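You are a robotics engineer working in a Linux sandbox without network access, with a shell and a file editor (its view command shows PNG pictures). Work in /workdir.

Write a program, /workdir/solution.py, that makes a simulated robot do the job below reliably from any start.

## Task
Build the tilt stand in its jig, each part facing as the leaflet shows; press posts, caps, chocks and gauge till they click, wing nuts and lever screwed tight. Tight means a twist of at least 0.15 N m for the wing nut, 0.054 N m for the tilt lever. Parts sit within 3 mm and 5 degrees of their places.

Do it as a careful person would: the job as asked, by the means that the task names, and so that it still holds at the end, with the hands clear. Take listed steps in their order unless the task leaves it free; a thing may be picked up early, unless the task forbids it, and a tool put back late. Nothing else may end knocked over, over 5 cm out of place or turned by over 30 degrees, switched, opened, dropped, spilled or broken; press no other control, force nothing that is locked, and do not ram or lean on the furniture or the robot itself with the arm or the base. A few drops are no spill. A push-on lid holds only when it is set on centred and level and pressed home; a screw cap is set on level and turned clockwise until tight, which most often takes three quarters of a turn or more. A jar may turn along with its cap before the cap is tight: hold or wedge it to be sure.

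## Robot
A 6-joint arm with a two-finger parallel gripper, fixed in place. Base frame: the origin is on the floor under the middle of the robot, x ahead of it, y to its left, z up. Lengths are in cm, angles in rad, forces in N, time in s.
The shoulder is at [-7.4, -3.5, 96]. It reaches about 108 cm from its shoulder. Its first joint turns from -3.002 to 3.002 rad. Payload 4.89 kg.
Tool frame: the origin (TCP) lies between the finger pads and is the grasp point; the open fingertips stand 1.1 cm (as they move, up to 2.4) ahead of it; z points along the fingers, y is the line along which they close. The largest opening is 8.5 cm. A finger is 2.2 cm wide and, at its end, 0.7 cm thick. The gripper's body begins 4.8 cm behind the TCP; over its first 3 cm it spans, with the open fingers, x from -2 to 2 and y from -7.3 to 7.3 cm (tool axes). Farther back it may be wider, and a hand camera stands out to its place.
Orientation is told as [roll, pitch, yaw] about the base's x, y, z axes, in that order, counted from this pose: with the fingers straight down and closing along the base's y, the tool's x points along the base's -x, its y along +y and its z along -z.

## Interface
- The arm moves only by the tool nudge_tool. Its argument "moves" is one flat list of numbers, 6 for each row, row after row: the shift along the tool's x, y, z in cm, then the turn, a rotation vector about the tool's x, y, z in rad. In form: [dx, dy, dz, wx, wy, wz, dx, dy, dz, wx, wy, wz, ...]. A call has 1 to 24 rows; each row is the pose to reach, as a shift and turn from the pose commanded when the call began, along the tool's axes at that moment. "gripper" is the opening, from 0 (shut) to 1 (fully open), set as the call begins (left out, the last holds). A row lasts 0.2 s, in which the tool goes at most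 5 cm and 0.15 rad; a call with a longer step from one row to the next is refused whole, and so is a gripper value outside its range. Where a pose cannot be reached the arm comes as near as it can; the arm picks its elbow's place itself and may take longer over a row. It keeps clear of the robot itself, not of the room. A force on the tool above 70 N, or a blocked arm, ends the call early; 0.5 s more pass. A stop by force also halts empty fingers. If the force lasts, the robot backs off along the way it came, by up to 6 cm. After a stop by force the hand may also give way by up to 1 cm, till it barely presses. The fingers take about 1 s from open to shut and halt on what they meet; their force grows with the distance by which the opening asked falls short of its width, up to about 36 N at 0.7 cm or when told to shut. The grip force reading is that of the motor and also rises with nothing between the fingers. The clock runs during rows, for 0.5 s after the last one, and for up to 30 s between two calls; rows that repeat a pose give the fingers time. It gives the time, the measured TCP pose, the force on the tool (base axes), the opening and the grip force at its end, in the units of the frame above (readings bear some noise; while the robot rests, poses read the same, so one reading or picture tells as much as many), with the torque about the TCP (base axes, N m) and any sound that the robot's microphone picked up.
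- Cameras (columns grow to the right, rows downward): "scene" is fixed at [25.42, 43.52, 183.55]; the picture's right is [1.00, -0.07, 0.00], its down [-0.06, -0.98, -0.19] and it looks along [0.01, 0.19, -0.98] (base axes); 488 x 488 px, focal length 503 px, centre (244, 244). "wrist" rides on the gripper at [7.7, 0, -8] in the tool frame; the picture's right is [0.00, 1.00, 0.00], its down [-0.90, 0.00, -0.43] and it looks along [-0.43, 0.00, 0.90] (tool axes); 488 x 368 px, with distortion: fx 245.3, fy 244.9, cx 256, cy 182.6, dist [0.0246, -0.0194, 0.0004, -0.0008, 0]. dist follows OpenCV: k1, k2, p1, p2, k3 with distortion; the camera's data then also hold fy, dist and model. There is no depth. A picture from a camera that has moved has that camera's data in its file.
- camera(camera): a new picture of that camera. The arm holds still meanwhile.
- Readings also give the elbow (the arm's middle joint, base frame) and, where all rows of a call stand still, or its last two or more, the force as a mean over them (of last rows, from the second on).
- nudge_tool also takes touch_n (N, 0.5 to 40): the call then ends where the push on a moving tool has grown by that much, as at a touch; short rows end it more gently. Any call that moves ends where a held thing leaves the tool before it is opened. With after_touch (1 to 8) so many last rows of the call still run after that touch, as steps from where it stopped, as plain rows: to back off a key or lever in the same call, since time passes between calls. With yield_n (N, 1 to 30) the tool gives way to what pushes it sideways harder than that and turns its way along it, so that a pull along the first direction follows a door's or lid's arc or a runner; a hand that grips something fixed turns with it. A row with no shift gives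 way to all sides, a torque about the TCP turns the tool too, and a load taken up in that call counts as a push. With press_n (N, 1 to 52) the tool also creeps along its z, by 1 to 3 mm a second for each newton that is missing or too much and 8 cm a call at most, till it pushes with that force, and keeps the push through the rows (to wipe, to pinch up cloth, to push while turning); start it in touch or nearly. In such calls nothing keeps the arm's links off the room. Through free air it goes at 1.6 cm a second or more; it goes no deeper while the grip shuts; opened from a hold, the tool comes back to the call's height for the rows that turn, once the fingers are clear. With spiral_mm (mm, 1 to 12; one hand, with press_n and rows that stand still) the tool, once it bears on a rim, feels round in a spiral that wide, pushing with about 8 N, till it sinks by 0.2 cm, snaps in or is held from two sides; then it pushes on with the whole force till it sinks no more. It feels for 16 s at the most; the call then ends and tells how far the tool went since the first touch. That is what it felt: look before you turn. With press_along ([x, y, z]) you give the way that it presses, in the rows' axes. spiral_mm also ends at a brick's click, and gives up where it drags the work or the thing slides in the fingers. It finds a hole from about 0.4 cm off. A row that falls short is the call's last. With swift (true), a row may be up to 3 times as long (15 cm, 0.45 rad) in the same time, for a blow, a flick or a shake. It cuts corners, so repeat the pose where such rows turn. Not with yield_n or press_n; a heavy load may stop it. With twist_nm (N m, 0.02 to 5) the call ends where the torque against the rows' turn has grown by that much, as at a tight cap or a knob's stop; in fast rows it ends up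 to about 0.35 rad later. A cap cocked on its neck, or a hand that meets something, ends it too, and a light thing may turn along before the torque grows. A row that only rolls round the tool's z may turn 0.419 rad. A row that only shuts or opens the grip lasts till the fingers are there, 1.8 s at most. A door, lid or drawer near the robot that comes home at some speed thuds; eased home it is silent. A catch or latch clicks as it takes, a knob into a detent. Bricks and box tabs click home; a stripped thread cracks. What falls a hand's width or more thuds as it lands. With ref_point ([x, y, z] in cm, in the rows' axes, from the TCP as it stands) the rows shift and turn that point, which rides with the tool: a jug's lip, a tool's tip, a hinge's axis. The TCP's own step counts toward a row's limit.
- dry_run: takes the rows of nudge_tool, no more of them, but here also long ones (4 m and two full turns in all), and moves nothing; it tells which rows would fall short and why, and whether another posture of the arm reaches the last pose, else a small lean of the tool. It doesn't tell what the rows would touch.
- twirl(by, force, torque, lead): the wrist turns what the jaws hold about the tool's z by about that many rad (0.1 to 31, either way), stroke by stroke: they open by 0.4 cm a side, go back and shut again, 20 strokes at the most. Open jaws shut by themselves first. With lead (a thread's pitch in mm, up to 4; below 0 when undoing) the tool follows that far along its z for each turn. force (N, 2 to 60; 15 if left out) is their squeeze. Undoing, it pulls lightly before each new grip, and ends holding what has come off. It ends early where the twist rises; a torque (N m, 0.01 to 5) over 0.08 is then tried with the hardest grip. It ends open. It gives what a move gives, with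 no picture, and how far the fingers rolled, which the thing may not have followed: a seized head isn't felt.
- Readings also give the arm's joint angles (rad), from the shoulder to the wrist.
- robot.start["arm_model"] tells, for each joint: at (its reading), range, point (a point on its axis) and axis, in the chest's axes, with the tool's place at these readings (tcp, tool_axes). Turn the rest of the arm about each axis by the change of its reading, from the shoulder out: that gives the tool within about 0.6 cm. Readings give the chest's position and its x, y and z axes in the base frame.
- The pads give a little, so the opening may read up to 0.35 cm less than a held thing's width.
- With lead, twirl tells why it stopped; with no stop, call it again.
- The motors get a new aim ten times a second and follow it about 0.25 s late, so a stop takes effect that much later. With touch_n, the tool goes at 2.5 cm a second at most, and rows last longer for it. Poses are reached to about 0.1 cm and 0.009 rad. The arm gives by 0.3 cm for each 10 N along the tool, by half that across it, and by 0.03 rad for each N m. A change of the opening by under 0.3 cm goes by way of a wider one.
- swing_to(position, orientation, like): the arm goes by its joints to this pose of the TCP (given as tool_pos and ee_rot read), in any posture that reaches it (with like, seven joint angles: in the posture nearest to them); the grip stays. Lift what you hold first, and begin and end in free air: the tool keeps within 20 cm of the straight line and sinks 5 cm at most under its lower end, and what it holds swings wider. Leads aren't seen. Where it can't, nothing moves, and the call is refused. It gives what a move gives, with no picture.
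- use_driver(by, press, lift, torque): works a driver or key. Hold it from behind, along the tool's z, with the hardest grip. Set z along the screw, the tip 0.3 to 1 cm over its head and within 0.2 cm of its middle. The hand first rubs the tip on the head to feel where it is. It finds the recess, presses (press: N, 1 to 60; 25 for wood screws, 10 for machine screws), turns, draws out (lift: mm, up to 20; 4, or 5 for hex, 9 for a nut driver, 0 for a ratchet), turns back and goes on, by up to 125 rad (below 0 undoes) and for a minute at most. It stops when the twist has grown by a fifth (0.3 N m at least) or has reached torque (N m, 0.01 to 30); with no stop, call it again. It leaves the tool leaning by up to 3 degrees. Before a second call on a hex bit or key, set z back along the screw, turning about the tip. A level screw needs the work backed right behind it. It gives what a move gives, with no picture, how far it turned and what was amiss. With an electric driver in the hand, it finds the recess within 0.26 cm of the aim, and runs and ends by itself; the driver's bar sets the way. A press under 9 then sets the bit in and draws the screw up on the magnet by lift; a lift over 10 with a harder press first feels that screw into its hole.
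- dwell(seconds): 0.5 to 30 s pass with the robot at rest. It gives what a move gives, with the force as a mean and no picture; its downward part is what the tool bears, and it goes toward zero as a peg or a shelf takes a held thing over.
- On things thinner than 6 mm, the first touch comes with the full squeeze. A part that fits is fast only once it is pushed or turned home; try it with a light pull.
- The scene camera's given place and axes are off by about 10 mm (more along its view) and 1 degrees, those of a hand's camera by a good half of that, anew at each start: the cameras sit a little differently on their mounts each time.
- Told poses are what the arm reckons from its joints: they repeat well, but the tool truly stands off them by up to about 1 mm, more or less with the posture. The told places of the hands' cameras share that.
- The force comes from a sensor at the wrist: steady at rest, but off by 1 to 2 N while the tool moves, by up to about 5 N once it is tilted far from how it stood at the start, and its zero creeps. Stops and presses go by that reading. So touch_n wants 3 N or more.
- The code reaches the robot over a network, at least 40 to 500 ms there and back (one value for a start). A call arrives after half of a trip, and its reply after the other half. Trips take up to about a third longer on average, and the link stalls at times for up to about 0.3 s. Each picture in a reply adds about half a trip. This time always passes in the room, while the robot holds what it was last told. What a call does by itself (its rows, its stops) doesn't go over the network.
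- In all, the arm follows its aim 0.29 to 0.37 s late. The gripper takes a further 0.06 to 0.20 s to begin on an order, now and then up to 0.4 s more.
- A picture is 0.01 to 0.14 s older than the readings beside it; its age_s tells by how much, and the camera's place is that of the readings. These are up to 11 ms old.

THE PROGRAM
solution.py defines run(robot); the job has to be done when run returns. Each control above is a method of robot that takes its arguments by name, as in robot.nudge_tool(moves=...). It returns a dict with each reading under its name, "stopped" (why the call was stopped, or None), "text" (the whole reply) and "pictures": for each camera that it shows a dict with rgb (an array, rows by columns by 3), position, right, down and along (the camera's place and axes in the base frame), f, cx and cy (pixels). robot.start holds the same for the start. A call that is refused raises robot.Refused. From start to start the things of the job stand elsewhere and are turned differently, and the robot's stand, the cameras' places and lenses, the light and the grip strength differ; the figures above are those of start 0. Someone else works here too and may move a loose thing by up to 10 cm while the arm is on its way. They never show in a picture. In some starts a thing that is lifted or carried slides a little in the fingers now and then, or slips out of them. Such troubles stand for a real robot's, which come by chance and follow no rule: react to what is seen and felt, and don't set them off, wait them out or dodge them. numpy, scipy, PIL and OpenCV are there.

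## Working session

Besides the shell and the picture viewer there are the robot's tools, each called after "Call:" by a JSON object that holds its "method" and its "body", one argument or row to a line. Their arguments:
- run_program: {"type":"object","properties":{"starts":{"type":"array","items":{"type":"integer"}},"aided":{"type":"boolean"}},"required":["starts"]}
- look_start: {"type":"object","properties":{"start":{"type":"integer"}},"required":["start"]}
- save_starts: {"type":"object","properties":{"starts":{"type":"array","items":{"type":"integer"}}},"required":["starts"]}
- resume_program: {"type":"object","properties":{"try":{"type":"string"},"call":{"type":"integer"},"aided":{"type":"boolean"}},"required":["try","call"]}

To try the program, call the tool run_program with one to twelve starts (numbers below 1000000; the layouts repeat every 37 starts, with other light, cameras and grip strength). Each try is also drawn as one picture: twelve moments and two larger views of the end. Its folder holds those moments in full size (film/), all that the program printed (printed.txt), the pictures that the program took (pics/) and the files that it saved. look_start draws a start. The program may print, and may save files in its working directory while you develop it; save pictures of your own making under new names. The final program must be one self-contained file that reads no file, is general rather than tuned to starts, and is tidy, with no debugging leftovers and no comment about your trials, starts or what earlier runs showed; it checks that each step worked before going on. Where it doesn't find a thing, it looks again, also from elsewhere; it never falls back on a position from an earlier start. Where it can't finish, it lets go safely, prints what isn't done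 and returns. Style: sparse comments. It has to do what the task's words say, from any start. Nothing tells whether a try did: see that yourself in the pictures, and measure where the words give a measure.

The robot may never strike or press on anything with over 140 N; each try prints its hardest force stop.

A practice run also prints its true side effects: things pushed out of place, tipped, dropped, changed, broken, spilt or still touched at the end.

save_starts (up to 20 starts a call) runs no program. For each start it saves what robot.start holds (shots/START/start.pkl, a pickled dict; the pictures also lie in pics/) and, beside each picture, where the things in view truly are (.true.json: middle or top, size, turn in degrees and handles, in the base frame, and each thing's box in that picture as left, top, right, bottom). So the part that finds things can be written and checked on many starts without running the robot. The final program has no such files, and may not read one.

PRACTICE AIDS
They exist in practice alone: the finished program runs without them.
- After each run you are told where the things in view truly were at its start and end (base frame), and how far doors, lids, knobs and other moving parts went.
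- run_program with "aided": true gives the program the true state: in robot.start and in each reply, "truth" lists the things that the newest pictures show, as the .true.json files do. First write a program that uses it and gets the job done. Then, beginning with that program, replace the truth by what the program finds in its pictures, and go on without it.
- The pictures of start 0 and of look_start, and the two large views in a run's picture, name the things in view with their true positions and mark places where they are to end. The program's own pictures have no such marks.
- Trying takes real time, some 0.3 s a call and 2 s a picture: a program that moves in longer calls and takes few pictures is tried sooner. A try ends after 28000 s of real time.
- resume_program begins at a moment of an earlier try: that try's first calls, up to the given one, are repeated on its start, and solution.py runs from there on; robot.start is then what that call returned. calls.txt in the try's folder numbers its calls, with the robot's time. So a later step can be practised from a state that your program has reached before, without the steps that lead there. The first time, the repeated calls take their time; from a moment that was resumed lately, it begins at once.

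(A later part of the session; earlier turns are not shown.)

```bash
cd /workdir; cat > tmp/lay.py <<'E'
import json, numpy as np, pickle
for i in range(40):
    t=json.load(open(f'shots/{i}/pics/000_scene.true.json'))['things']
    w=json.load(open(f'shots/{i}/pics/000_wrist.true.json'))['things']
    for x in w:
        if not any(np.allclose(x['centre'],y['centre']) for y in t): t.append(x)
    p=[x for x in t if x['name']=='tilt platform'][0]
    a=np.radians(p['yaw']); R=np.array([[np.cos(a),-np.sin(a)],[np.sin(a),np.cos(a)]])
    o=np.array(p['centre'][:2])-R@np.array([21.3,8.9])
    s=pickle.load(open(f'shots/{i}/start.pkl','rb'))
    out=[]
    for x in t:
        q=R.T@(np.array(x['centre'][:2])-o)
        if x['tilt']>0: out.append(f"{x['name'].split()[-1]}:{x['tilt']}@({q[0]:.0f},{q[1]:.0f},z{x['centre'][2]})")
    print(i,len(t),'base',o.round(1),p['yaw'],'robot in jig',(R.T@(-o)).round(0),' '.join(out))
E
python3 tmp/lay.py
```

```text
0 15 base [29.  71.5] 0.0 robot in jig [-29. -72.] upright:13@(-38,4,z78.0) nut:119@(-12,-15,z74.6) chock:90@(-39,10,z74.8) lever:85@(37,-1,z74.9)
1 15 base [78.1 30.1] -45.0 robot in jig [-34. -77.] upright:15@(-37,-2,z78.1)
2 16 base [71. 23.] -45.0 robot in jig [-34. -66.] chock:35@(-36,11,z75.8)
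3 15 base [71. 23.] -45.0 robot in jig [-34. -66.] 
4 16 base [63.9 30.1] -45.0 robot in jig [-24. -66.] nut:90@(-24,-15,z74.7)
5 16 base [71.  30.1] -45.0 robot in jig [-29. -71.] 
6 15 base [71.  30.1] -45.0 robot in jig [-29. -71.] nut:90@(-36,-1,z74.7)
7 16 base [67.5 26.5] -45.0 robot in jig [-29. -66.] cap:180@(-24,-17,z74.7)
8 16 base [71. 23.] -45.0 robot in jig [-34. -66.] chock:90@(-20,-16,z74.8)
9 15 base [74.6 33.6] -45.0 robot in jig [-29. -77.] chock:90@(-25,21,z74.8)
10 15 base [96.5 49.4] -126.0 robot in jig [ 97. -49.] platform:14@(21,9,z77.8) chock:180@(26,-57,z74.8)
11 16 base [34.  66.5] 0.0 robot in jig [-34. -66.] 
12 16 base [67.5 33.6] -45.0 robot in jig [-24. -71.] upright:17@(-36,-6,z78.4)
13 16 base [34.  61.5] 0.0 robot in jig [-34. -62.] chock:180@(-38,4,z74.8)
14 15 base [39.  71.5] 0.0 robot in jig [-39. -72.] cap:38@(-12,-15,z75.7)
15 15 base [74.6 33.6] -45.0 robot in jig [-29. -77.] upright:92@(-40,-2,z74.8) nut:90@(-37,-12,z74.7)
16 16 base [114.7   1.2] 141.0 robot in jig [88. 73.] upright:11@(87,17,z78.0) platform:6@(21,9,z77.8)
17 16 base [67.4 28.9] -38.0 robot in jig [-35. -64.] 
18 15 base [34.  71.5] 0.0 robot in jig [-34. -72.] lever:84@(38,-7,z75.0)
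19 15 base [67.5 40.7] -45.0 robot in jig [-19. -77.] cap:39@(-24,20,z75.7)
20 16 base [78.1 30.1] -45.0 robot in jig [-34. -77.] cap:38@(-27,20,z75.7)
21 16 base [78.1 30.1] -45.0 robot in jig [-34. -77.] 
22 15 base [67.5 26.5] -45.0 robot in jig [-29. -66.] 
23 16 base [34.  66.5] 0.0 robot in jig [-34. -66.] gauge:90@(-39,1,z75.9)
24 15 base [39.  56.5] 0.0 robot in jig [-39. -57.] 
25 16 base [60.4 33.6] -45.0 robot in jig [-19. -66.] 
26 16 base [39.  66.5] 0.0 robot in jig [-39. -66.] upright:11@(-39,-9,z78.0) cap:180@(-38,9,z74.7)
27 16 base [67.5 19.5] -45.0 robot in jig [-34. -62.] cap:90@(-6,-15,z74.7)
28 16 base [63.9 30.1] -45.0 robot in jig [-24. -66.] chock:180@(-27,24,z74.8)
29 16 base [63.8 30.4] -35.0 robot in jig [-35. -62.] upright:92@(-40,23,z74.8)
30 15 base [39.  61.5] 0.0 robot in jig [-39. -62.] nut:44@(-29,20,z75.1)
31 15 base [39.  66.5] 0.0 robot in jig [-39. -66.] nut:63@(-0,-15,z75.4)
32 15 base [39.  71.5] 0.0 robot in jig [-39. -72.] nut:32@(-8,-15,z75.2) cap:90@(-34,-16,z74.7)
33 16 base [56.9 23. ] -45.0 robot in jig [-24. -57.] upright:12@(-38,-3,z78.1) chock:90@(-10,-15,z74.8) gauge:90@(-38,-11,z75.0)
34 15 base [60.4 26.5] -45.0 robot in jig [-24. -61.] nut:44@(-15,-15,z75.1) cap:90@(-35,-15,z74.7) cap:90@(-36,-3,z74.7)
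35 16 base [29.  56.5] 0.0 robot in jig [-29. -57.] upright:11@(-39,-3,z78.0) chock:90@(-10,-15,z74.8)
36 16 base [60.4 19.5] -45.0 robot in jig [-29. -57.] cap:43@(-17,-15,z75.8) chock:90@(-37,-11,z74.8)
37 15 base [29.  71.5] 0.0 robot in jig [-29. -72.] upright:13@(-38,4,z78.0) nut:119@(-12,-15,z74.6) chock:90@(-39,10,z74.8) lever:85@(37,-2,z74.9)
38 15 base [78.1 30.1] -45.0 robot in jig [-34. -77.] upright:15@(-37,-2,z78.1)
39 16 base [71. 23.] -45.0 robot in jig [-34. -66.] chock:35@(-36,11,z75.8)
```

```bash
cd /workdir; python3 -c "
import pickle, numpy as np, cv2
ims=[]
for i in range(40):
    s=pickle.load(open(f'shots/{i}/start.pkl','rb'))
    im=s['pictures']['scene']['rgb'].copy()
    cv2.putText(im,str(i),(5,480),0,1,(255,255,255),2)
    ims.append(im)
for k in range(4):
    a=np.vstack([np.hstack(ims[k*9+r*3:k*9+r*3+3]) for r in range(3)])
    cv2.imwrite(f'tmp/m{k}.png',a[...,::-1])
"
python3 -c "
import json
for i in (10,16,17,29):
    t=json.load(open(f'shots/{i}/pics/000_scene.true.json'))
    print('---',i)
    for th in t['things']:
        print('  ',th['name'].ljust(16),th['centre'],th['size'],th['yaw'],th['tilt'],th['foot_top_z'],{k:v for k,v in th.items() if k not in ('name','centre','size','yaw','tilt','foot_top_z','box')} or '')
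"
```

```text
--- 10
   bearing upright  [47.5, 42.4, 78.9] [1.8, 9.6, 6.2] 17.0 0 [75.8, 82.0] 
   thick washer     [42.2, 51.8, 76.8] [1.8, 1.8, 0.3] -45.0 0 [76.7, 77.0] 
   bearing upright  [52.1, 52.8, 78.9] [1.8, 9.6, 6.2] 138.0 0 [75.8, 82.0] 
   thick washer     [46.6, 56.2, 76.8] [1.8, 1.8, 0.3] -45.0 0 [76.7, 77.0] 
   tilt platform    [91.2, 26.9, 77.8] [21.2, 13.6, 3.0] -126.0 14 [74.7, 80.9] 
   wing nut         [35.4, 52.7, 74.9] [3.2, 1.4, 1.9] -37.0 0 [74.0, 75.9] 
   rest post        [72.5, 23.0, 78.5] [1.3, 1.3, 5.4] -45.0 0 [75.8, 81.2] 
   wing nut         [61.6, 60.6, 76.7] [3.2, 1.4, 1.9] -131.0 0 [75.8, 77.7] 
   rest post        [76.0, 19.4, 78.5] [1.3, 1.3, 5.4] -45.0 0 [75.8, 81.2] 
   bearing cap      [55.4, 68.7, 76.5] [1.4, 3.6, 1.4] 15.0 0 [75.8, 77.2] 
   wheel chock      [54.3, 75.0, 76.6] [1.6, 3.5, 1.7] 103.0 0 [75.8, 77.5] 
   bearing cap      [77.7, 49.1, 76.5] [1.4, 3.6, 1.4] -126.0 0 [75.8, 77.2] 
   wheel chock      [35.1, 62.0, 74.8] [1.6, 3.5, 1.7] -111.0 180 [74.0, 75.7] 
   angle gauge      [57.5, 34.3, 77.3] [3.8, 2.0, 3.0] 59.0 0 [75.8, 78.8] 
   tilt lever       [77.4, 10.5, 77.4] [2.3, 2.3, 6.8] -87.0 0 [74.0, 80.8] 
--- 16
   bearing upright  [36.4, 43.2, 78.0] [1.8, 9.6, 6.2] 38.0 11 [74.0, 82.0] 
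   thick washer     [45.7, 34.2, 76.8] [1.8, 1.8, 0.3] -45.0 0 [76.7, 77.0] 
   bearing upright  [53.3, 45.5, 78.9] [1.8, 9.6, 6.2] -139.0 0 [75.8, 82.0] 
   thick washer     [50.1, 38.5, 76.8] [1.8, 1.8, 0.3] -45.0 0 [76.7, 77.0] 
   tilt platform    [92.5, 7.7, 77.8] [21.2, 13.6, 3.0] 141.0 6 [75.2, 80.5] 
   wing nut         [74.0, 35.6, 76.7] [3.2, 1.4, 1.9] 126.0 0 [75.8, 77.7] 
   rest post        [76.0, 5.3, 78.5] [1.3, 1.3, 5.4] -45.0 0 [75.8, 81.2] 
   wing nut         [54.4, 57.1, 74.9] [3.2, 1.4, 1.9] 86.0 0 [74.0, 75.9] 
   rest post        [79.5, 1.8, 78.5] [1.3, 1.3, 5.4] -45.0 0 [75.8, 81.2] 
   bearing cap      [77.4, 38.4, 76.5] [1.4, 3.6, 1.4] 72.0 0 [75.8, 77.2] 
   wheel chock      [62.9, 12.6, 76.6] [1.6, 3.5, 1.7] -50.0 0 [75.8, 77.5] 
   bearing cap      [60.0, 39.2, 76.5] [1.4, 3.6, 1.4] -121.0 0 [75.8, 77.2] 
   wheel chock      [58.8, 51.0, 76.6] [1.6, 3.5, 1.7] -147.0 0 [75.8, 77.5] 
   angle gauge      [50.9, 24.7, 77.3] [3.8, 2.0, 3.0] 177.0 0 [75.8, 78.8] 
   tilt lever       [85.1, 25.6, 79.2] [2.3, 2.3, 6.8] -10.0 0 [75.8, 82.6] 
   stand base       [71.1, 23.0, 77.3] [21.4, 15.0, 3.0] -45.0 0 [75.8, 78.8] 
--- 17
   bearing upright  [54.4, 59.2, 78.9] [1.8, 9.6, 6.2] -23.0 0 [75.8, 82.0] 
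   thick washer     [42.2, 44.8, 76.8] [1.8, 1.8, 0.3] -45.0 0 [76.7, 77.0] 
   bearing upright  [45.5, 65.1, 77.1] [1.8, 9.6, 6.2] 105.0 0 [74.0, 80.2] 
   thick washer     [46.6, 49.1, 76.8] [1.8, 1.8, 0.3] -45.0 0 [76.7, 77.0] 
   tilt platform    [89.7, 22.8, 78.0] [21.2, 13.6, 3.0] -38.0 0 [76.5, 79.5] 
   wing nut         [53.1, 33.0, 76.7] [3.2, 1.4, 1.9] -125.0 0 [75.8, 77.7] 
   rest post        [72.5, 15.9, 78.5] [1.3, 1.3, 5.4] -45.0 0 [75.8, 81.2] 
   wing nut         [60.7, 23.3, 76.7] [3.2, 1.4, 1.9] -9.0 0 [75.8, 77.7] 
   rest post        [76.0, 12.4, 78.5] [1.3, 1.3, 5.4] -45.0 0 [75.8, 81.2] 
   bearing cap      [38.0, 57.5, 74.7] [1.4, 3.6, 1.4] 66.0 0 [74.0, 75.4] 
   wheel chock      [54.4, 67.9, 76.6] [1.6, 3.5, 1.7] -79.0 0 [75.8, 77.5] 
   bearing cap      [71.2, 49.3, 76.5] [1.4, 3.6, 1.4] 150.0 0 [75.8, 77.2] 
   wheel chock      [55.4, 45.5, 76.6] [1.6, 3.5, 1.7] 4.0 0 [75.8, 77.5] 
   angle gauge      [46.9, 35.7, 77.3] [3.8, 2.0, 3.0] -58.0 0 [75.8, 78.8] 
   tilt lever       [75.2, 21.8, 79.2] [2.3, 2.3, 6.8] 2.0 0 [75.8, 82.6] 
   stand base       [67.5, 33.6, 77.3] [21.4, 15.0, 3.0] -45.0 0 [75.8, 78.8] 
--- 29
   bearing upright  [28.1, 57.2, 77.1] [1.8, 9.6, 6.2] 77.0 0 [74.0, 80.2] 
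   thick washer     [38.7, 48.3, 76.8] [1.8, 1.8, 0.3] -45.0 0 [76.7, 77.0] 
   bearing upright  [43.9, 72.3, 74.8] [1.8, 9.6, 6.2] -39.0 92 [73.8, 75.8] 
   thick washer     [43.1, 52.7, 76.8] [1.8, 1.8, 0.3] -45.0 0 [76.7, 77.0] 
   tilt platform    [86.4, 25.5, 78.0] [21.2, 13.6, 3.0] -35.0 0 [76.5, 79.5] 
   wing nut         [48.4, 35.1, 76.7] [3.2, 1.4, 1.9] -30.0 0 [75.8, 77.7] 
   rest post        [68.9, 19.4, 78.5] [1.3, 1.3, 5.4] -45.0 0 [75.8, 81.2] 
   wing nut         [48.3, 54.9, 76.7] [3.2, 1.4, 1.9] 137.0 0 [75.8, 77.7] 
   rest post        [72.5, 15.9, 78.5] [1.3, 1.3, 5.4] -45.0 0 [75.8, 81.2] 
   bearing cap      [59.8, 56.2, 76.5] [1.4, 3.6, 1.4] -165.0 0 [75.8, 77.2] 
   wheel chock      [75.8, 48.1, 76.6] [1.6, 3.5, 1.7] -32.0 0 [75.8, 77.5] 
   bearing cap      [78.4, 40.9, 76.5] [1.4, 3.6, 1.4] 148.0 0 [75.8, 77.2] 
   wheel chock      [37.8, 64.6, 74.8] [1.6, 3.5, 1.7] -38.0 0 [74.0, 75.7] 
   angle gauge      [55.0, 69.7, 77.3] [3.8, 2.0, 3.0] -148.0 0 [75.8, 78.8] 
   tilt lever       [76.9, 2.1, 77.4] [2.3, 2.3, 6.8] 35.0 0 [74.0, 80.8] 
   stand base       [64.0, 37.1, 77.3] [21.4, 15.0, 3.0] -45.0 0 [75.8, 78.8] 
```

View /workdir/tmp/m1.png

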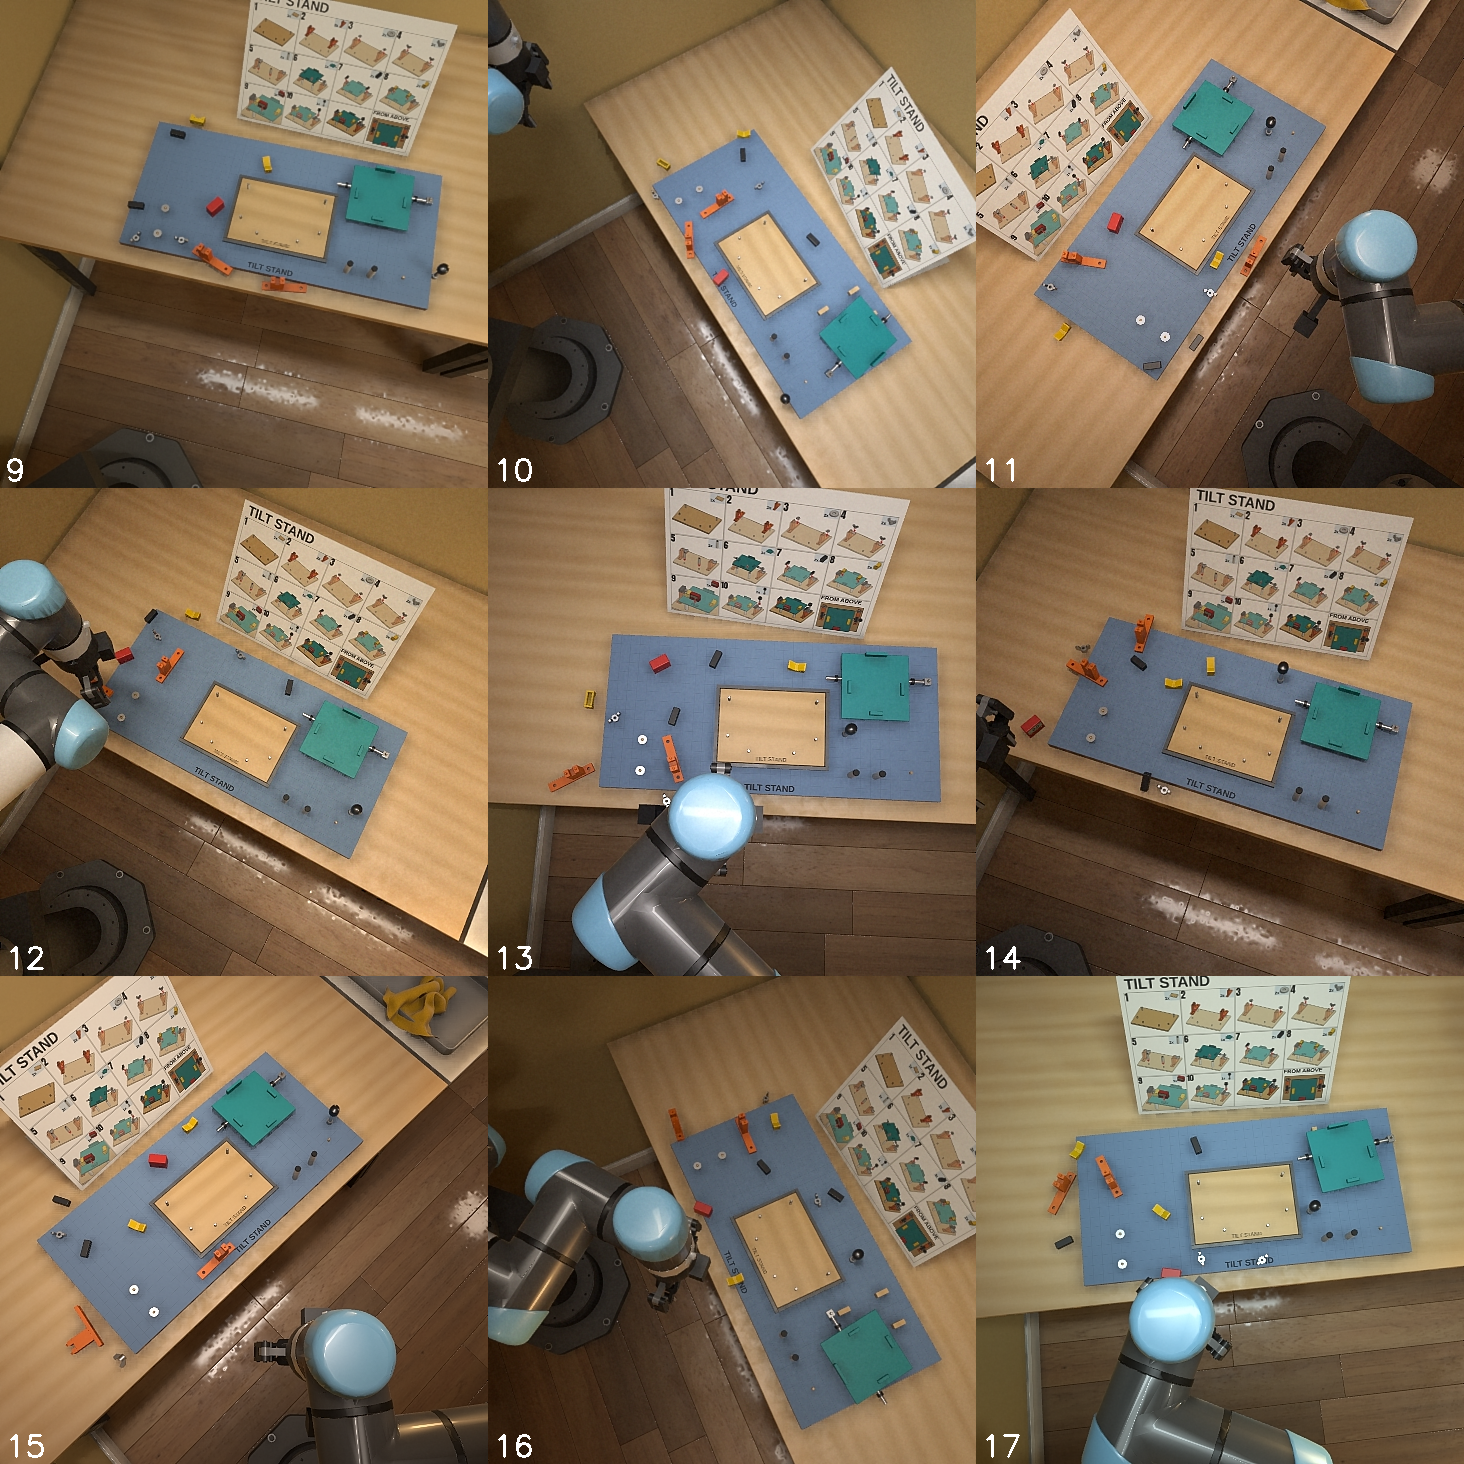

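```bash
cd /workdir; mkdir -p src; cat > src/xlib.py <<'E'
import numpy as np, pickle, time
from scipy.spatial.transform import Rotation as Rot
R0=np.diag([-1.,1,-1])
def rv(v): return Rot.from_rotvec(v).as_matrix()
def Rz(a): return rv([0,0,a])
def Rx(a): return rv([a,0,0])
def Ry(a): return rv([0,a,0])
def logR(R): return Rot.from_matrix(R).as_rotvec()
def eeR(e): return Rot.from_euler('xyz',e).as_matrix()@R0
def Ree(R): return Rot.from_matrix(R@R0.T).as_euler('xyz')
class Arm:
    def __init__(s,robot):
        s.r=robot; s.log=[]; s.take(robot.start); s.sync()
    def take(s,o,tag=''):
        s.o=o
        if 'tool_pos' in o:
            s.p=np.array(o['tool_pos'],float); s.R=eeR(o['ee_rot'])
        s.log.append((tag,o)); return o
    def sync(s): s.cp=s.p.copy(); s.cR=s.R.copy()
    def rows(s,poses,**kw):
        m=[]
        for p,R in poses: m+=list(s.cR.T@(p-s.cp))+list(logR(s.cR.T@R))
        o=s.take(s.r.nudge_tool(moves=[float(x) for x in m],**kw),'nudge')
        if o['stopped'] or kw.get('press_n') or kw.get('yield_n'): s.sync()
        else: s.cp,s.cR=np.array(poses[-1][0],float),poses[-1][1]
        return o
    def go(s,p,R=None,step=4.5,hold=0,**kw):
        p=np.array(p,float); R=s.cR if R is None else R
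        w=logR(s.cR.T@R); n=max(1,int(np.ceil(max(np.linalg.norm(p-s.cp)/step,np.linalg.norm(w)/0.14))))
        P=[(s.cp+(p-s.cp)*k/n,s.cR@rv(w*k/n)) for k in range(1,n+1)]+[(p,R)]*hold
        while P:
            o=s.rows(P[:24],**kw); P=P[24:]
            if o['stopped']: break
        return o
    def swing(s,p,R,**kw):
        o=s.take(s.r.swing_to(position=[float(x) for x in p],orientation=[float(x) for x in Ree(R)],**kw),'swing'); s.sync(); return o
    def cam(s,tag='',c='wrist'):
        o=s.r.camera(camera=c); s.log.append(('cam:'+tag,dict(o,_p=s.p,_R=s.R))); return o
    def save(s,n='log.pkl'): pickle.dump(s.log,open(n,'wb'))
CAM_T=np.array([7.7,0,-8.]); CAM_A=np.array([-0.431,0,0.902])
def view_pose(target,dist,R):
    return np.array(target)-R@(CAM_T+CAM_A*dist)
E
cat > src/x1.py <<'E'
def run(robot):
    a=Arm(robot)
    T=robot.start['truth']
    print(T)
    post=sorted([t for t in T if t['name']=='rest post'],key=lambda t:t['centre'][0])[0]
    ya=np.radians(post['yaw']); J=Rz(ya); O=np.array(post['centre'])-J@np.array([16,-9,0]); O[2]=75.8
    print(O)
    o=a.go(a.p+[0,0,3]); print(o['text'], list(o), list(o['pictures']))
    Rf=J@Rz(np.pi/2)@R0
    o=a.go(O+J@[0,-15,32],Rf); print(o['text'])
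    o=a.cam('over'); print(o['text'],list(o))
    for x in (-12,0,12):
      for z,y in ((12,9),(24,15)):
        R=J@Rx(0.55)@Rz(np.pi/2)@R0
        o=a.go(O+J@[x,y,z],R); print(o['stopped'],o['tool_pos'],o['joint angles'])
        a.cam('leaf')
    a.go(O+J@[0,0,20],Rf)
    for q in ((-30,-5),(-15,-5),(0,-5),(20,-5),(-30,10),(-15,10),(0,10),(20,10)):
        o=a.go(view_pose(O+J@[q[0],q[1],0],24,Rf),Rf); print(o['stopped'],o['tool_pos'])
        a.cam('top')
    a.save()
E
cat src/xlib.py src/x1.py > solution.py
```

```text
(no output)
```

Call:
{"method": "run_program", "body": {
  "starts": [13],
  "aided": true
}}

```text
start 13: the program ran to its end; ended at 40 s after 32 calls; force stops 0; side effects: none; picture: runs/004_start13/film.png
truly, at the start (base frame, cm): bearing upright middle [14.5, 54.2, 78.9], turned 20.0 degrees; thick washer middle [8.2, 51.5, 76.8], turned 0.0 degrees; bearing upright middle [-6.0, 49.7, 77.1], turned 119.0 degrees; thick washer middle [8.2, 57.7, 76.8], turned 0.0 degrees; tilt platform middle [55.3, 70.4, 78.0], turned 0.0 degrees; wing nut middle [13.6, 45.8, 74.9], turned -66.0 degrees; rest post middle [50.0, 52.5, 78.5], turned 0.0 degrees; wing nut middle [2.3, 61.9, 76.7], turned 44.0 degrees; rest post middle [55.0, 52.5, 78.5], turned 0.0 degrees; bearing cap middle [22.0, 75.2, 76.5], turned -23.0 degrees; wheel chock middle [-3.6, 65.9, 74.8], turned 176.0 degrees; bearing cap middle [14.2, 62.8, 76.5], turned 164.0 degrees; wheel chock middle [38.7, 74.3, 76.6], turned 82.0 degrees; angle gauge middle [10.7, 73.5, 77.3], turned -149.0 degrees; tilt lever middle [48.9, 60.8, 79.2], turned 75.0 degrees; stand base middle [34.0, 61.5, 77.3], turned 0.0 degrees
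truly, at the end (base frame, cm): bearing upright middle [14.5, 54.2, 78.9], turned 20.0 degrees; thick washer middle [8.2, 51.5, 76.8], turned 0.0 degrees; bearing upright middle [-6.0, 49.7, 77.1], turned 119.0 degrees; thick washer middle [8.2, 57.7, 76.8], turned 0.0 degrees; tilt platform middle [55.3, 70.4, 78.0], turned 0.0 degrees; wing nut middle [13.6, 45.8, 74.9], turned -66.0 degrees; rest post middle [50.0, 52.5, 78.5], turned 0.0 degrees; wing nut middle [2.3, 61.9, 76.7], turned 44.0 degrees; rest post middle [55.0, 52.5, 78.5], turned 0.0 degrees; bearing cap middle [22.0, 75.2, 76.5], turned -23.0 degrees; wheel chock middle [-3.6, 65.9, 74.8], turned 176.0 degrees; bearing cap middle [14.2, 62.8, 76.5], turned 164.0 degrees; wheel chock middle [38.7, 74.3, 76.6], turned 82.0 degrees; angle gauge middle [10.7, 73.5, 77.3], turned -149.0 degrees; tilt lever middle [48.9, 60.8, 79.2], turned 75.0 degrees; stand base middle [34.0, 61.5, 77.3], turned 0.0 degrees
[1.6, 3.5, 1.7], 'yaw': 176.0, 'tilt': 180, 'foot_top_z': [74.0, 75.7]}, {'name': 'bearing cap', 'centre': [14.2, 62.8, 76.5], 'size': [1.4, 3.6, 1.4], 'yaw': 164.0, 'tilt': 0, 'foot_top_z': [75.8, 77.2]}, {'name': 'wheel chock', 'centre': [38.7, 74.3, 76.6], 'size': [1.6, 3.5, 1.7], 'yaw': 82.0, 'tilt': 0, 'foot_top_z': [75.8, 77.5]}, {'name': 'angle gauge', 'centre': [10.7, 73.5, 77.3], 'size': [3.8, 2.0, 3.0], 'yaw': -149.0, 'tilt': 0, 'foot_top_z': [75.8, 78.8]}, {'name': 'tilt lever', 'centre': [48.9, 60.8, 79.2], 'size': [2.3, 2.3, 6.8], 'yaw': 75.0, 'tilt': 0, 'foot_top_z': [75.8, 82.6]}, {'name': 'stand base', 'centre': [34.0, 61.5, 77.3], 'size': [21.4, 15.0, 3.0], 'yaw': 0.0, 'tilt': 0, 'foot_top_z': [75.8, 78.8]}]
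[34.  61.5 75.8]
clock: 1.0
tool_pos: [25.12, 42.45, 109.04]
ee_rot: [0.0, -0.001, 0.0]
force: [0.0, 0.2, -0.2]
torque: [-0.05, -0.01, 0.0]
opening: 8.51
gripper_force: 0.0
joint angles: [0.855, -0.103, 0.0, 1.803, 1.702, 1.571, 0.855]
elbow: [2.59, -2.79, 138.31]
joints allow a turn about the tool's z of: [2.094, -3.84]
chest position: [0.0, 0.0, 96.0]
chest axes: [[1.0, 0.0, 0.0], [0.0, 1.0, 0.0], [0.0, 0.0, 1.0]] ['stopped', 'text', 'clock', 'tool_pos', 'ee_rot', 'force', 'torque', 'opening', 'gripper_force', 'joint angles', 'elbow', "joints allow a turn about the tool's z of", 'chest position', 'chest axes', 'truth', 'pictures'] []
clock: 4.3
tool_pos: [34.03, 46.58, 107.8]
ee_rot: [0.002, -0.004, 1.571]
force: [0.4, -0.4, 0.0]
torque: [0.05, 0.04, 0.0]
opening: 8.51
gripper_force: 0.1
joint angles: [0.778, 0.093, 0.0, 1.641, 1.733, 1.567, -0.792]
elbow: [8.3, 3.31, 138.3]
joints allow a turn about the tool's z of: [3.84, -2.269]
chest position: [0.01, 0.0, 96.0]
chest axes: [[1.0, 0.0, 0.0], [0.0, 1.0, 0.0], [0.0, 0.0, 1.0]]
taken ['stopped', 'text', 'taken', 'truth', 'pictures']
None [21.95, 70.54, 87.74] [1.077, 0.562, 0.0, 1.815, 2.869, 1.323, -0.431]
None [21.95, 76.51, 99.81] [1.122, 0.508, 0.0, 1.524, 2.532, 1.344, -0.391]
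None [34.02, 70.45, 87.79] [0.909, 0.625, 0.0, 1.684, 2.759, 1.244, -0.586]
None [33.97, 76.5, 99.79] [0.965, 0.585, 0.0, 1.389, 2.438, 1.272, -0.534]
None [46.02, 70.5, 87.79] [0.775, 0.728, 0.0, 1.477, 2.609, 1.189, -0.717]
None [45.96, 76.52, 99.76] [0.834, 0.71, 0.0, 1.168, 2.3, 1.215, -0.66]
None [3.97, 53.86, 89.43]
None [19.02, 53.83, 89.43]
None [34.03, 53.83, 89.38]
None [54.03, 53.89, 89.45]
None [3.98, 68.91, 89.38]
None [19.05, 68.88, 89.42]
None [34.0, 68.88, 89.39]
None [54.02, 68.88, 89.45]
```

```bash
cd /workdir; ls runs/004_start13 runs/004_start13/pics; cat runs/004_start13/calls.txt | head -20; cat > tmp/mont.py <<'E'
import sys,cv2,numpy as np
def mont(files,out,cols=2,sc=1.0,crop=None):
    ims=[]
    for f in files:
        im=cv2.imread(f) if isinstance(f,str) else f
        if crop: im=im[crop[1]:crop[3],crop[0]:crop[2]]
        ims.append(cv2.resize(im,None,fx=sc,fy=sc,interpolation=cv2.INTER_CUBIC))
    h=max(i.shape[0] for i in ims); w=max(i.shape[1] for i in ims)
    ims=[cv2.copyMakeBorder(i,0,h-i.shape[0],0,w-i.shape[1],0) for i in ims]
    while len(ims)%cols: ims.append(np.zeros_like(ims[0]))
    cv2.imwrite(out,np.vstack([np.hstack(ims[i:i+cols]) for i in range(0,len(ims),cols)]))
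if __name__=='__main__':
    mont(sys.argv[4:],sys.argv[1],int(sys.argv[2]),float(sys.argv[3]))
E
F=(runs/004_start13/pics/*wrist.png); python3 tmp/mont.py tmp/a.png 2 1.7 ${F[@]:1:6}
```

```text
runs/004_start13:
calls.txt
film
film.png
log.pkl
pics
printed.txt
solution.py

runs/004_start13/pics:
000_scene.json
000_scene.png
000_wrist.json
000_wrist.png
003_wrist.json
003_wrist.png
006_wrist.json
006_wrist.png
008_wrist.json
008_wrist.png
010_wrist.json
010_wrist.png
013_wrist.json
013_wrist.png
015_wrist.json
015_wrist.png
017_wrist.json
017_wrist.png
021_wrist.json
021_wrist.png
023_wrist.json
023_wrist.png
026_wrist.json
026_wrist.png
028_wrist.json
028_wrist.png
031_wrist.json
031_wrist.png
033_wrist.json
033_wrist.png
035_wrist.json
035_wrist.png
038_wrist.json
038_wrist.png
1 1.0 s nudge_tool
2 4.3 s nudge_tool
3 4.5 s camera
4 7.3 s nudge_tool
5 7.6 s camera
6 9.3 s nudge_tool
7 9.6 s camera
8 11.4 s nudge_tool
9 11.7 s camera
10 13.3 s nudge_tool
11 13.6 s camera
12 15.6 s nudge_tool
13 15.9 s camera
14 17.5 s nudge_tool
15 17.8 s camera
16 19.8 s nudge_tool
17 22.3 s nudge_tool
18 22.6 s camera
19 24.4 s nudge_tool
20 24.7 s camera
```

View /workdir/tmp/a.png

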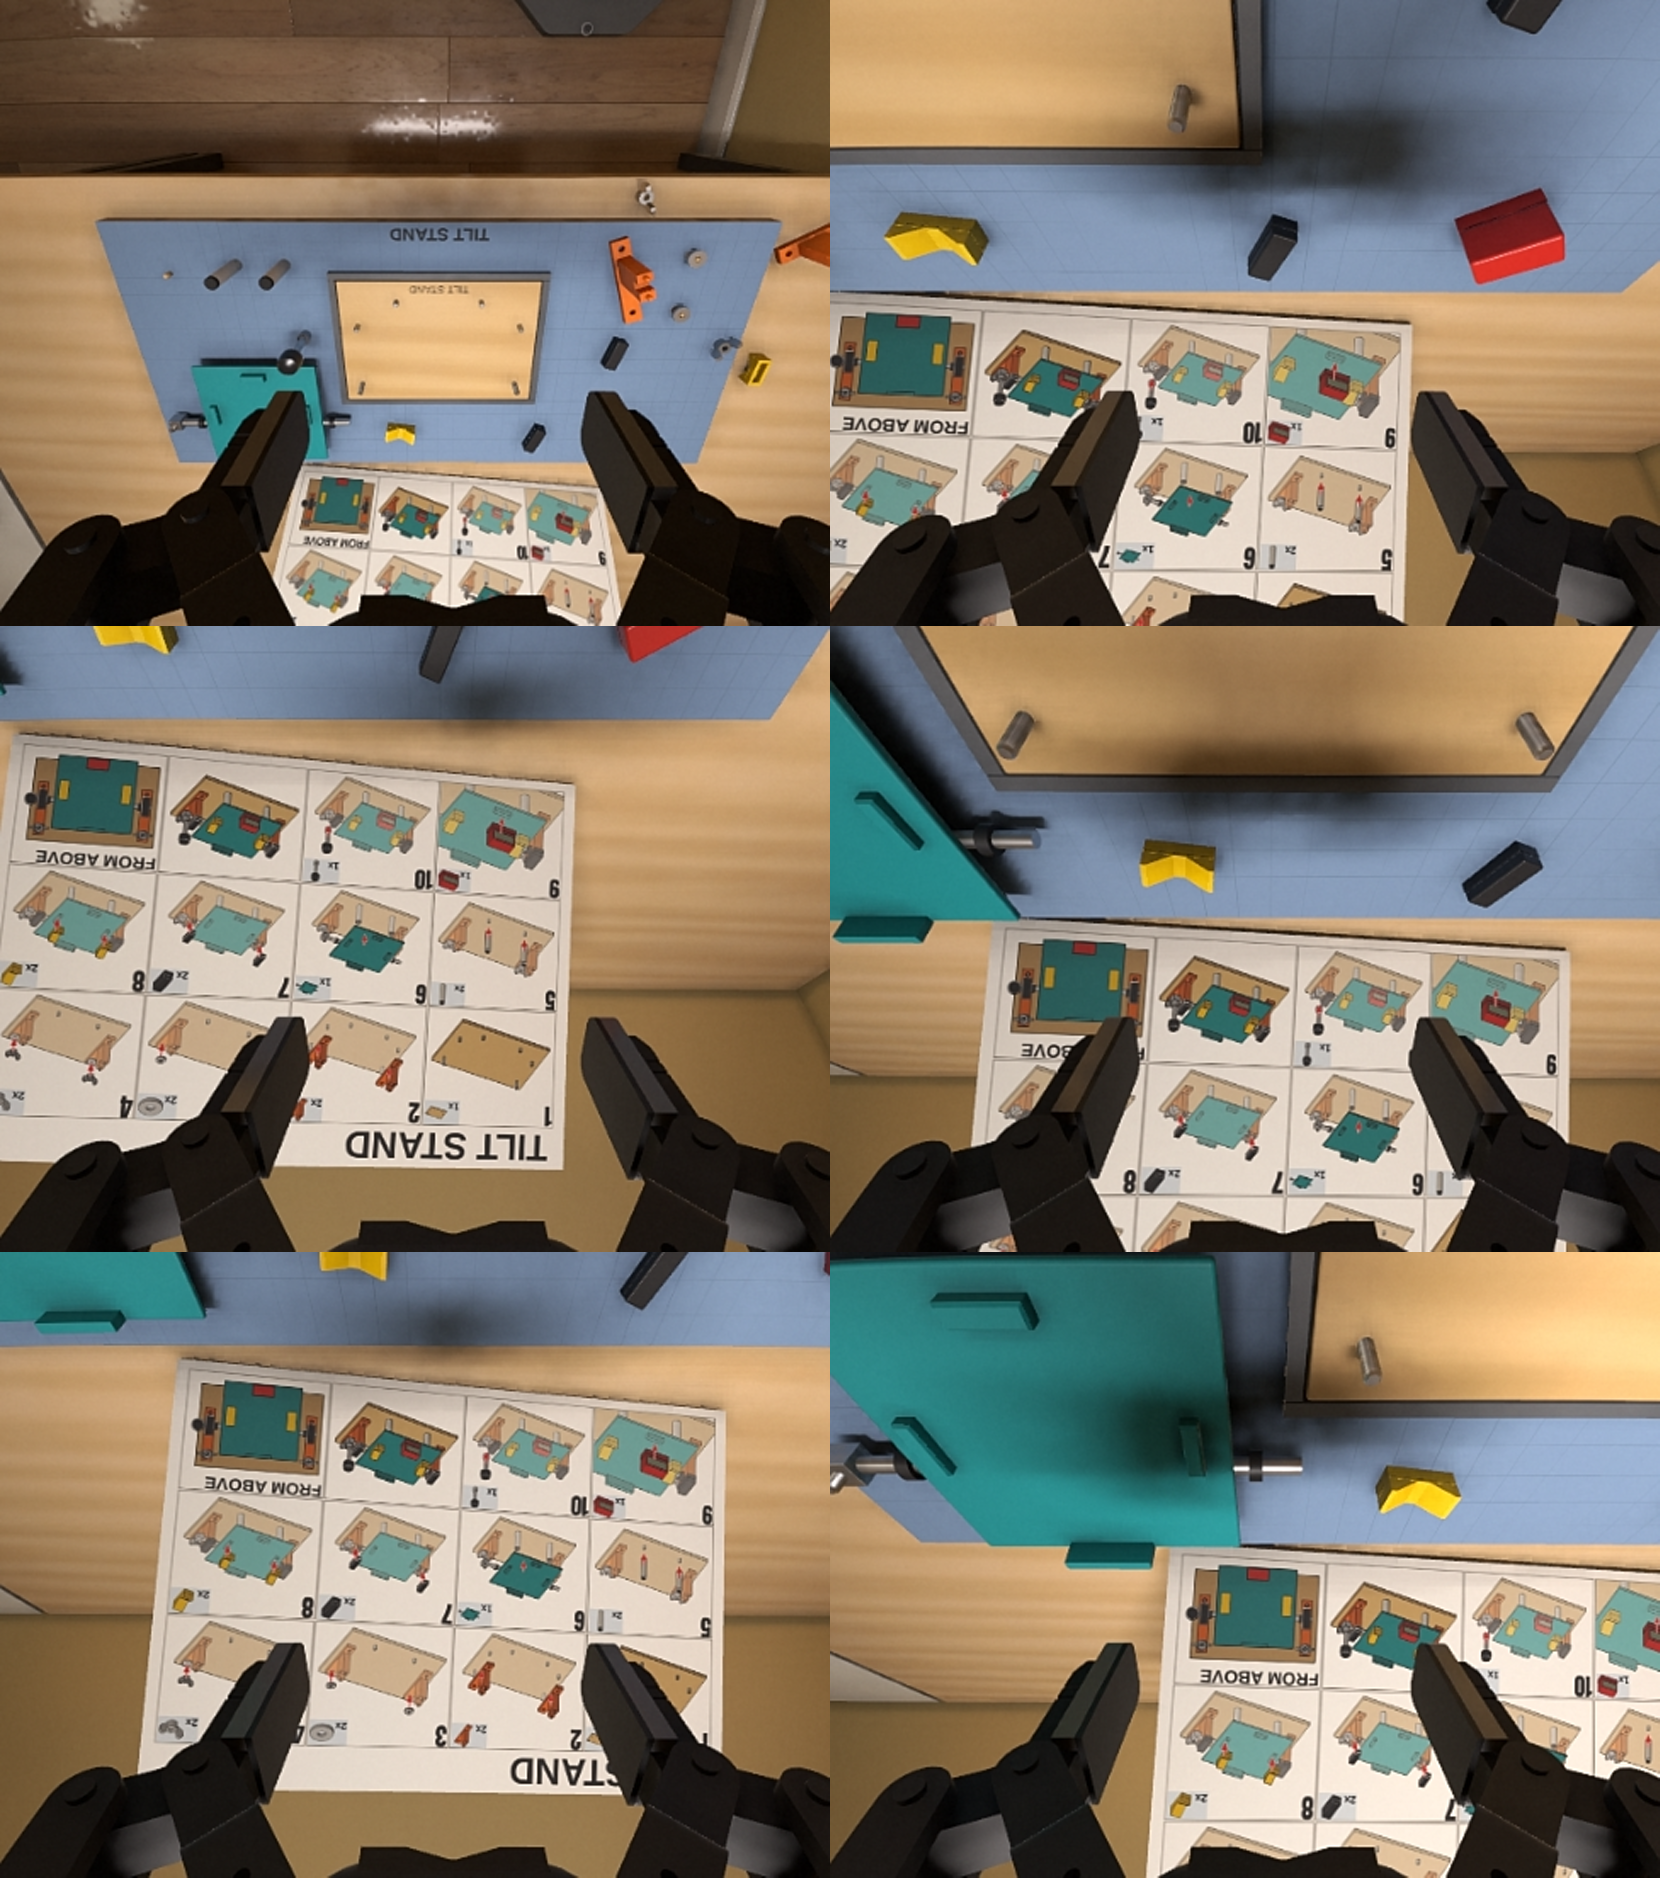

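```bash
cd /workdir; cat > tmp/t.py <<'E'
import json,numpy as np
def ray(f,u,v):
    c=json.load(open(f)); d=np.array(c['along'])+np.array(c['right'])*(u-c['cx'])/c['f']+np.array(c['down'])*(v-c['cy'])/c['f']
    return np.array(c['position']),d/np.linalg.norm(d)
def tri(rs):
    A=sum(np.eye(3)-np.outer(d,d) for p,d in rs); b=sum((np.eye(3)-np.outer(d,d))@p for p,d in rs); return np.linalg.solve(A,b)
P='runs/004_start13/pics/'
s=1.7
print(tri([ray(P+'008_wrist.json',573/s,(785-626)/s),ray(P+'013_wrist.json',725/s,(1411-1252)/s),ray(P+'006_wrist.json',(1410-830)/s,323/s)]))
print(tri([ray(P+'008_wrist.json',562/s,(1168-626)/s),ray(P+'013_wrist.json',712/s,(1793-1252)/s)]))
print(tri([ray(P+'008_wrist.json',14/s,(735-626)/s),ray(P+'013_wrist.json',180/s,(1360-1252)/s)]))
E
python3 tmp/t.py;F=(runs/004_start13/pics/*wrist.png); python3 tmp/mont.py tmp/a.png 2 1.7 ${F[@]:8:4}
```

```text
[10.78936257 87.69143102 73.69924188]
[ 11.90948074 104.12893144  99.60622754]
[52.38167265 83.44925478 73.69660023]
```

View /workdir/tmp/a.png

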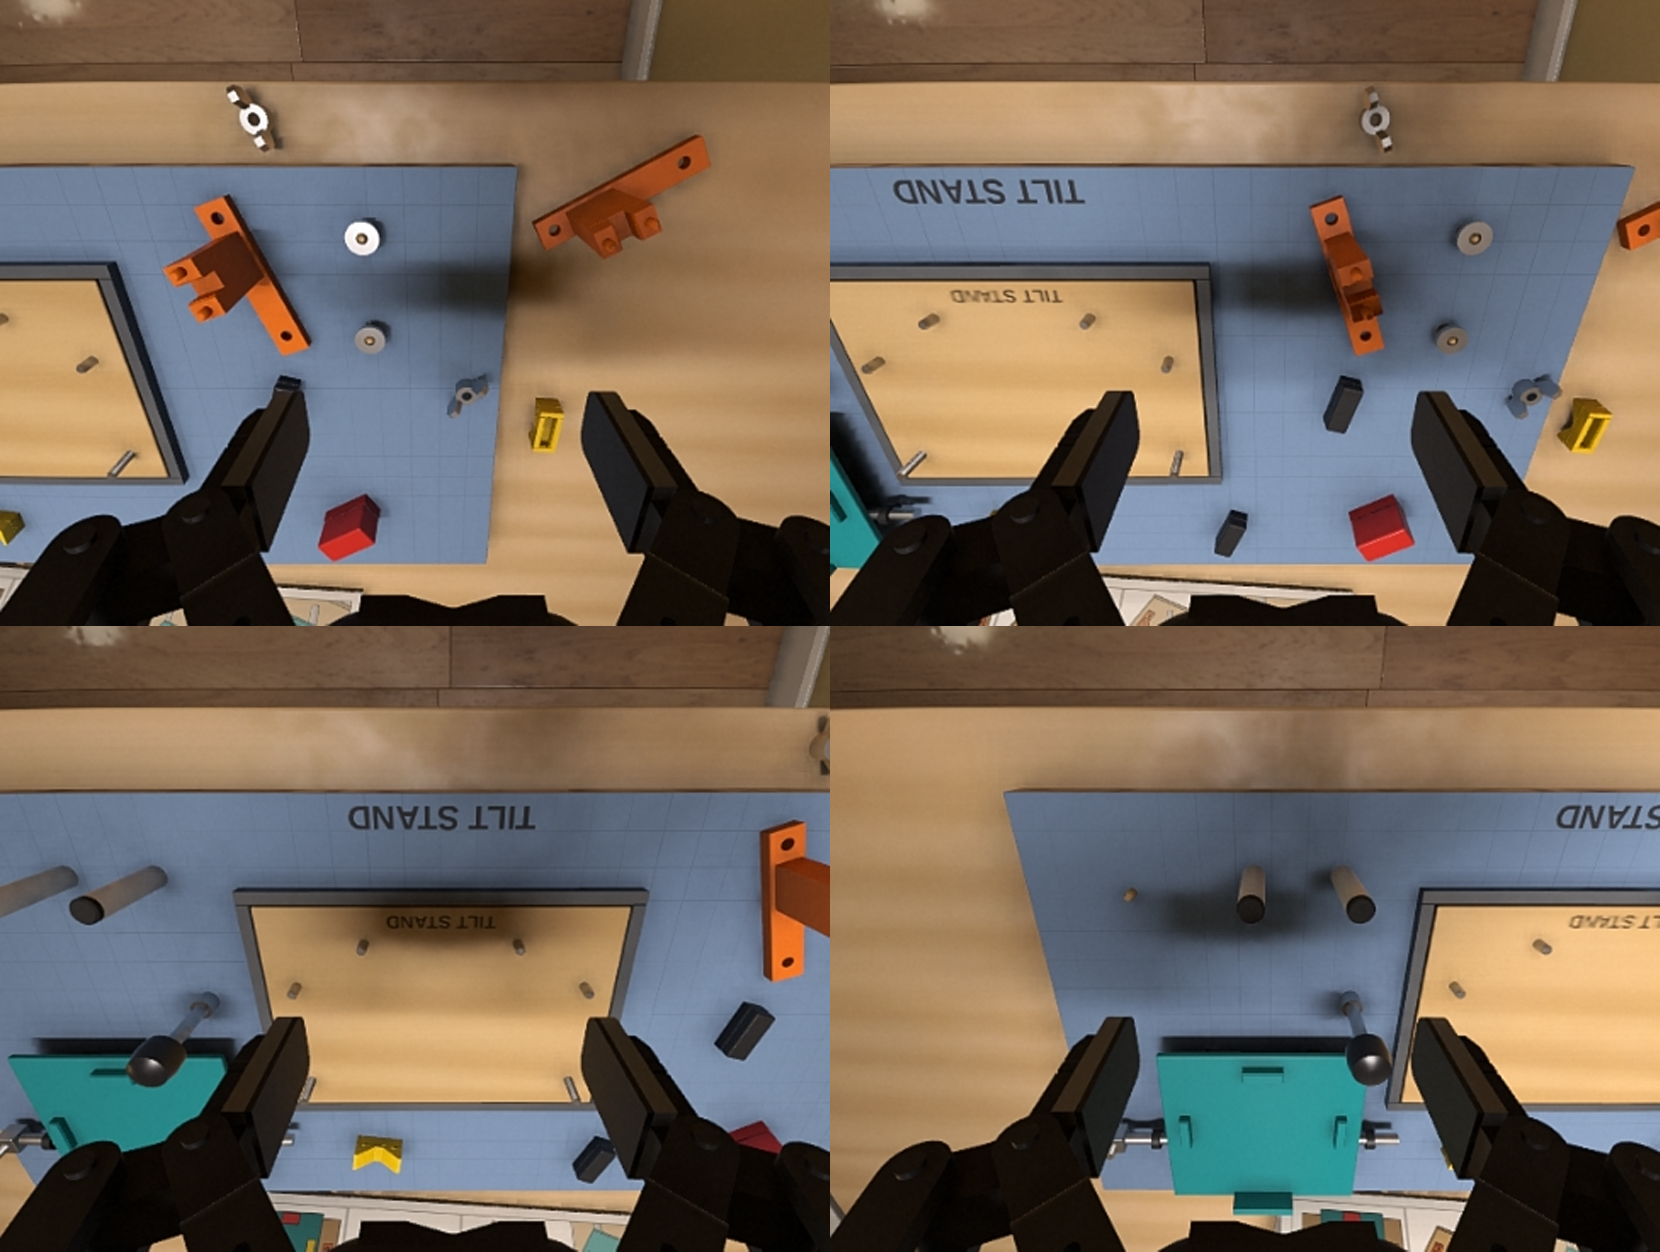

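```bash
cd /workdir; cat > src/x2.py <<'E'
def run(robot):
    a=Arm(robot)
    T=robot.start['truth']
    O=np.array([34,61.5,75.8]); J=np.eye(3)
    Rf=J@Rz(np.pi/2)@R0
    a.go(a.p+[0,0,3],gripper=1); a.go(O+J@[0,0,22],Rf)
    c0=np.array([10.79,87.69,73.7]); ex=np.array([52.38,83.45,73.7])-c0; ey=np.array([11.9,104.1,99.6])-c0
    R=Rz(-0.1)@Rx(0.55)@Rz(np.pi/2)@R0
    for v in (0.17,0.45,0.73):
        for u in (0.14,0.38,0.62,0.86):
            t=c0+u*ex+(v-0.04)*ey
            p=view_pose(t,14.5,R)+[0,0,0]
            if v<0.2 and u>0.8: p=view_pose(t,15.5,R)
            a.go(p,R,hold=1); a.cam('leaf')
    a.go(O+J@[0,0,20],Rf)
    def orbit(name,c,d,yaws,tilt):
        for y in yaws:
            R=Rz(y)@Rx(tilt)@Rz(np.pi/2)@R0
            p=view_pose(c,d,R)
            a.go([a.cp[0],a.cp[1],92]); a.go([p[0],p[1],92],R); o=a.go(p,R,hold=1); a.cam(name)
            print(name,y,o['stopped'],o['tool_pos'])
    Y=(-1.57,0,1.57)
    orbit('gauge',[10.7,73.5,77.3],16,(-1.0,0.5,2.0),0.35)
    orbit('upright',[-6,49.7,77.1],18,(2.08,0.5,-1.06,-2.3),0.35)
    orbit('chockdown',[-3.6,65.9,74.8],15,(-1.57,0),0.1)
    orbit('nut',[13.6,45.8,74.9],17,(-1.15,0.42,),0.3)
    orbit('washer',[8.2,57.7,76.8],17,(-1.57,),0.3)
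    orbit('cap',[22,75.2,76.5],16,(-0.4,1.17),0.3)
    orbit('chock',[38.7,74.3,76.6],16,(-0.14,-1.7),0.3)
    orbit('lever',[48.9,60.8,79.2],18,(-1.57,),0.4)
    orbit('hub',[65,71,78],16,(0,1.57),0.3)
    orbit('axle',[46,71,78],17,(-1.57,),0.3)
    a.go([a.cp[0],a.cp[1],95])
    a.save()
E
cat src/xlib.py src/x2.py > solution.py
```

```text
(no output)
```

Call:
{"method": "run_program", "body": {
  "starts": [13]
}}

```text
start 13: the program crashed; ended at 0 s after 0 calls; force stops 0; side effects: none; picture: runs/005_start13/film.png
truly, at the start (base frame, cm): bearing upright middle [14.5, 54.2, 78.9], turned 20.0 degrees; thick washer middle [8.2, 51.5, 76.8], turned 0.0 degrees; bearing upright middle [-6.0, 49.7, 77.1], turned 119.0 degrees; thick washer middle [8.2, 57.7, 76.8], turned 0.0 degrees; tilt platform middle [55.3, 70.4, 78.0], turned 0.0 degrees; wing nut middle [13.6, 45.8, 74.9], turned -66.0 degrees; rest post middle [50.0, 52.5, 78.5], turned 0.0 degrees; wing nut middle [2.3, 61.9, 76.7], turned 44.0 degrees; rest post middle [55.0, 52.5, 78.5], turned 0.0 degrees; bearing cap middle [22.0, 75.2, 76.5], turned -23.0 degrees; wheel chock middle [-3.6, 65.9, 74.8], turned 176.0 degrees; bearing cap middle [14.2, 62.8, 76.5], turned 164.0 degrees; wheel chock middle [38.7, 74.3, 76.6], turned 82.0 degrees; angle gauge middle [10.7, 73.5, 77.3], turned -149.0 degrees; tilt lever middle [48.9, 60.8, 79.2], turned 75.0 degrees; stand base middle [34.0, 61.5, 77.3], turned 0.0 degrees
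truly, at the end (base frame, cm): bearing upright middle [14.5, 54.2, 78.9], turned 20.0 degrees; thick washer middle [8.2, 51.5, 76.8], turned 0.0 degrees; bearing upright middle [-6.0, 49.7, 77.1], turned 119.0 degrees; thick washer middle [8.2, 57.7, 76.8], turned 0.0 degrees; tilt platform middle [55.3, 70.4, 78.0], turned 0.0 degrees; wing nut middle [13.6, 45.8, 74.9], turned -66.0 degrees; rest post middle [50.0, 52.5, 78.5], turned 0.0 degrees; wing nut middle [2.3, 61.9, 76.7], turned 44.0 degrees; rest post middle [55.0, 52.5, 78.5], turned 0.0 degrees; bearing cap middle [22.0, 75.2, 76.5], turned -23.0 degrees; wheel chock middle [-3.6, 65.9, 74.8], turned 176.0 degrees; bearing cap middle [14.2, 62.8, 76.5], turned 164.0 degrees; wheel chock middle [38.7, 74.3, 76.6], turned 82.0 degrees; angle gauge middle [10.7, 73.5, 77.3], turned -149.0 degrees; tilt lever middle [48.9, 60.8, 79.2], turned 75.0 degrees; stand base middle [34.0, 61.5, 77.3], turned 0.0 degrees
Traceback (most recent call last):
  File "solution.py", line 45, in run
    T=robot.start['truth']
      ~~~~~~~~~~~^^^^^^^^^
KeyError: 'truth'
```

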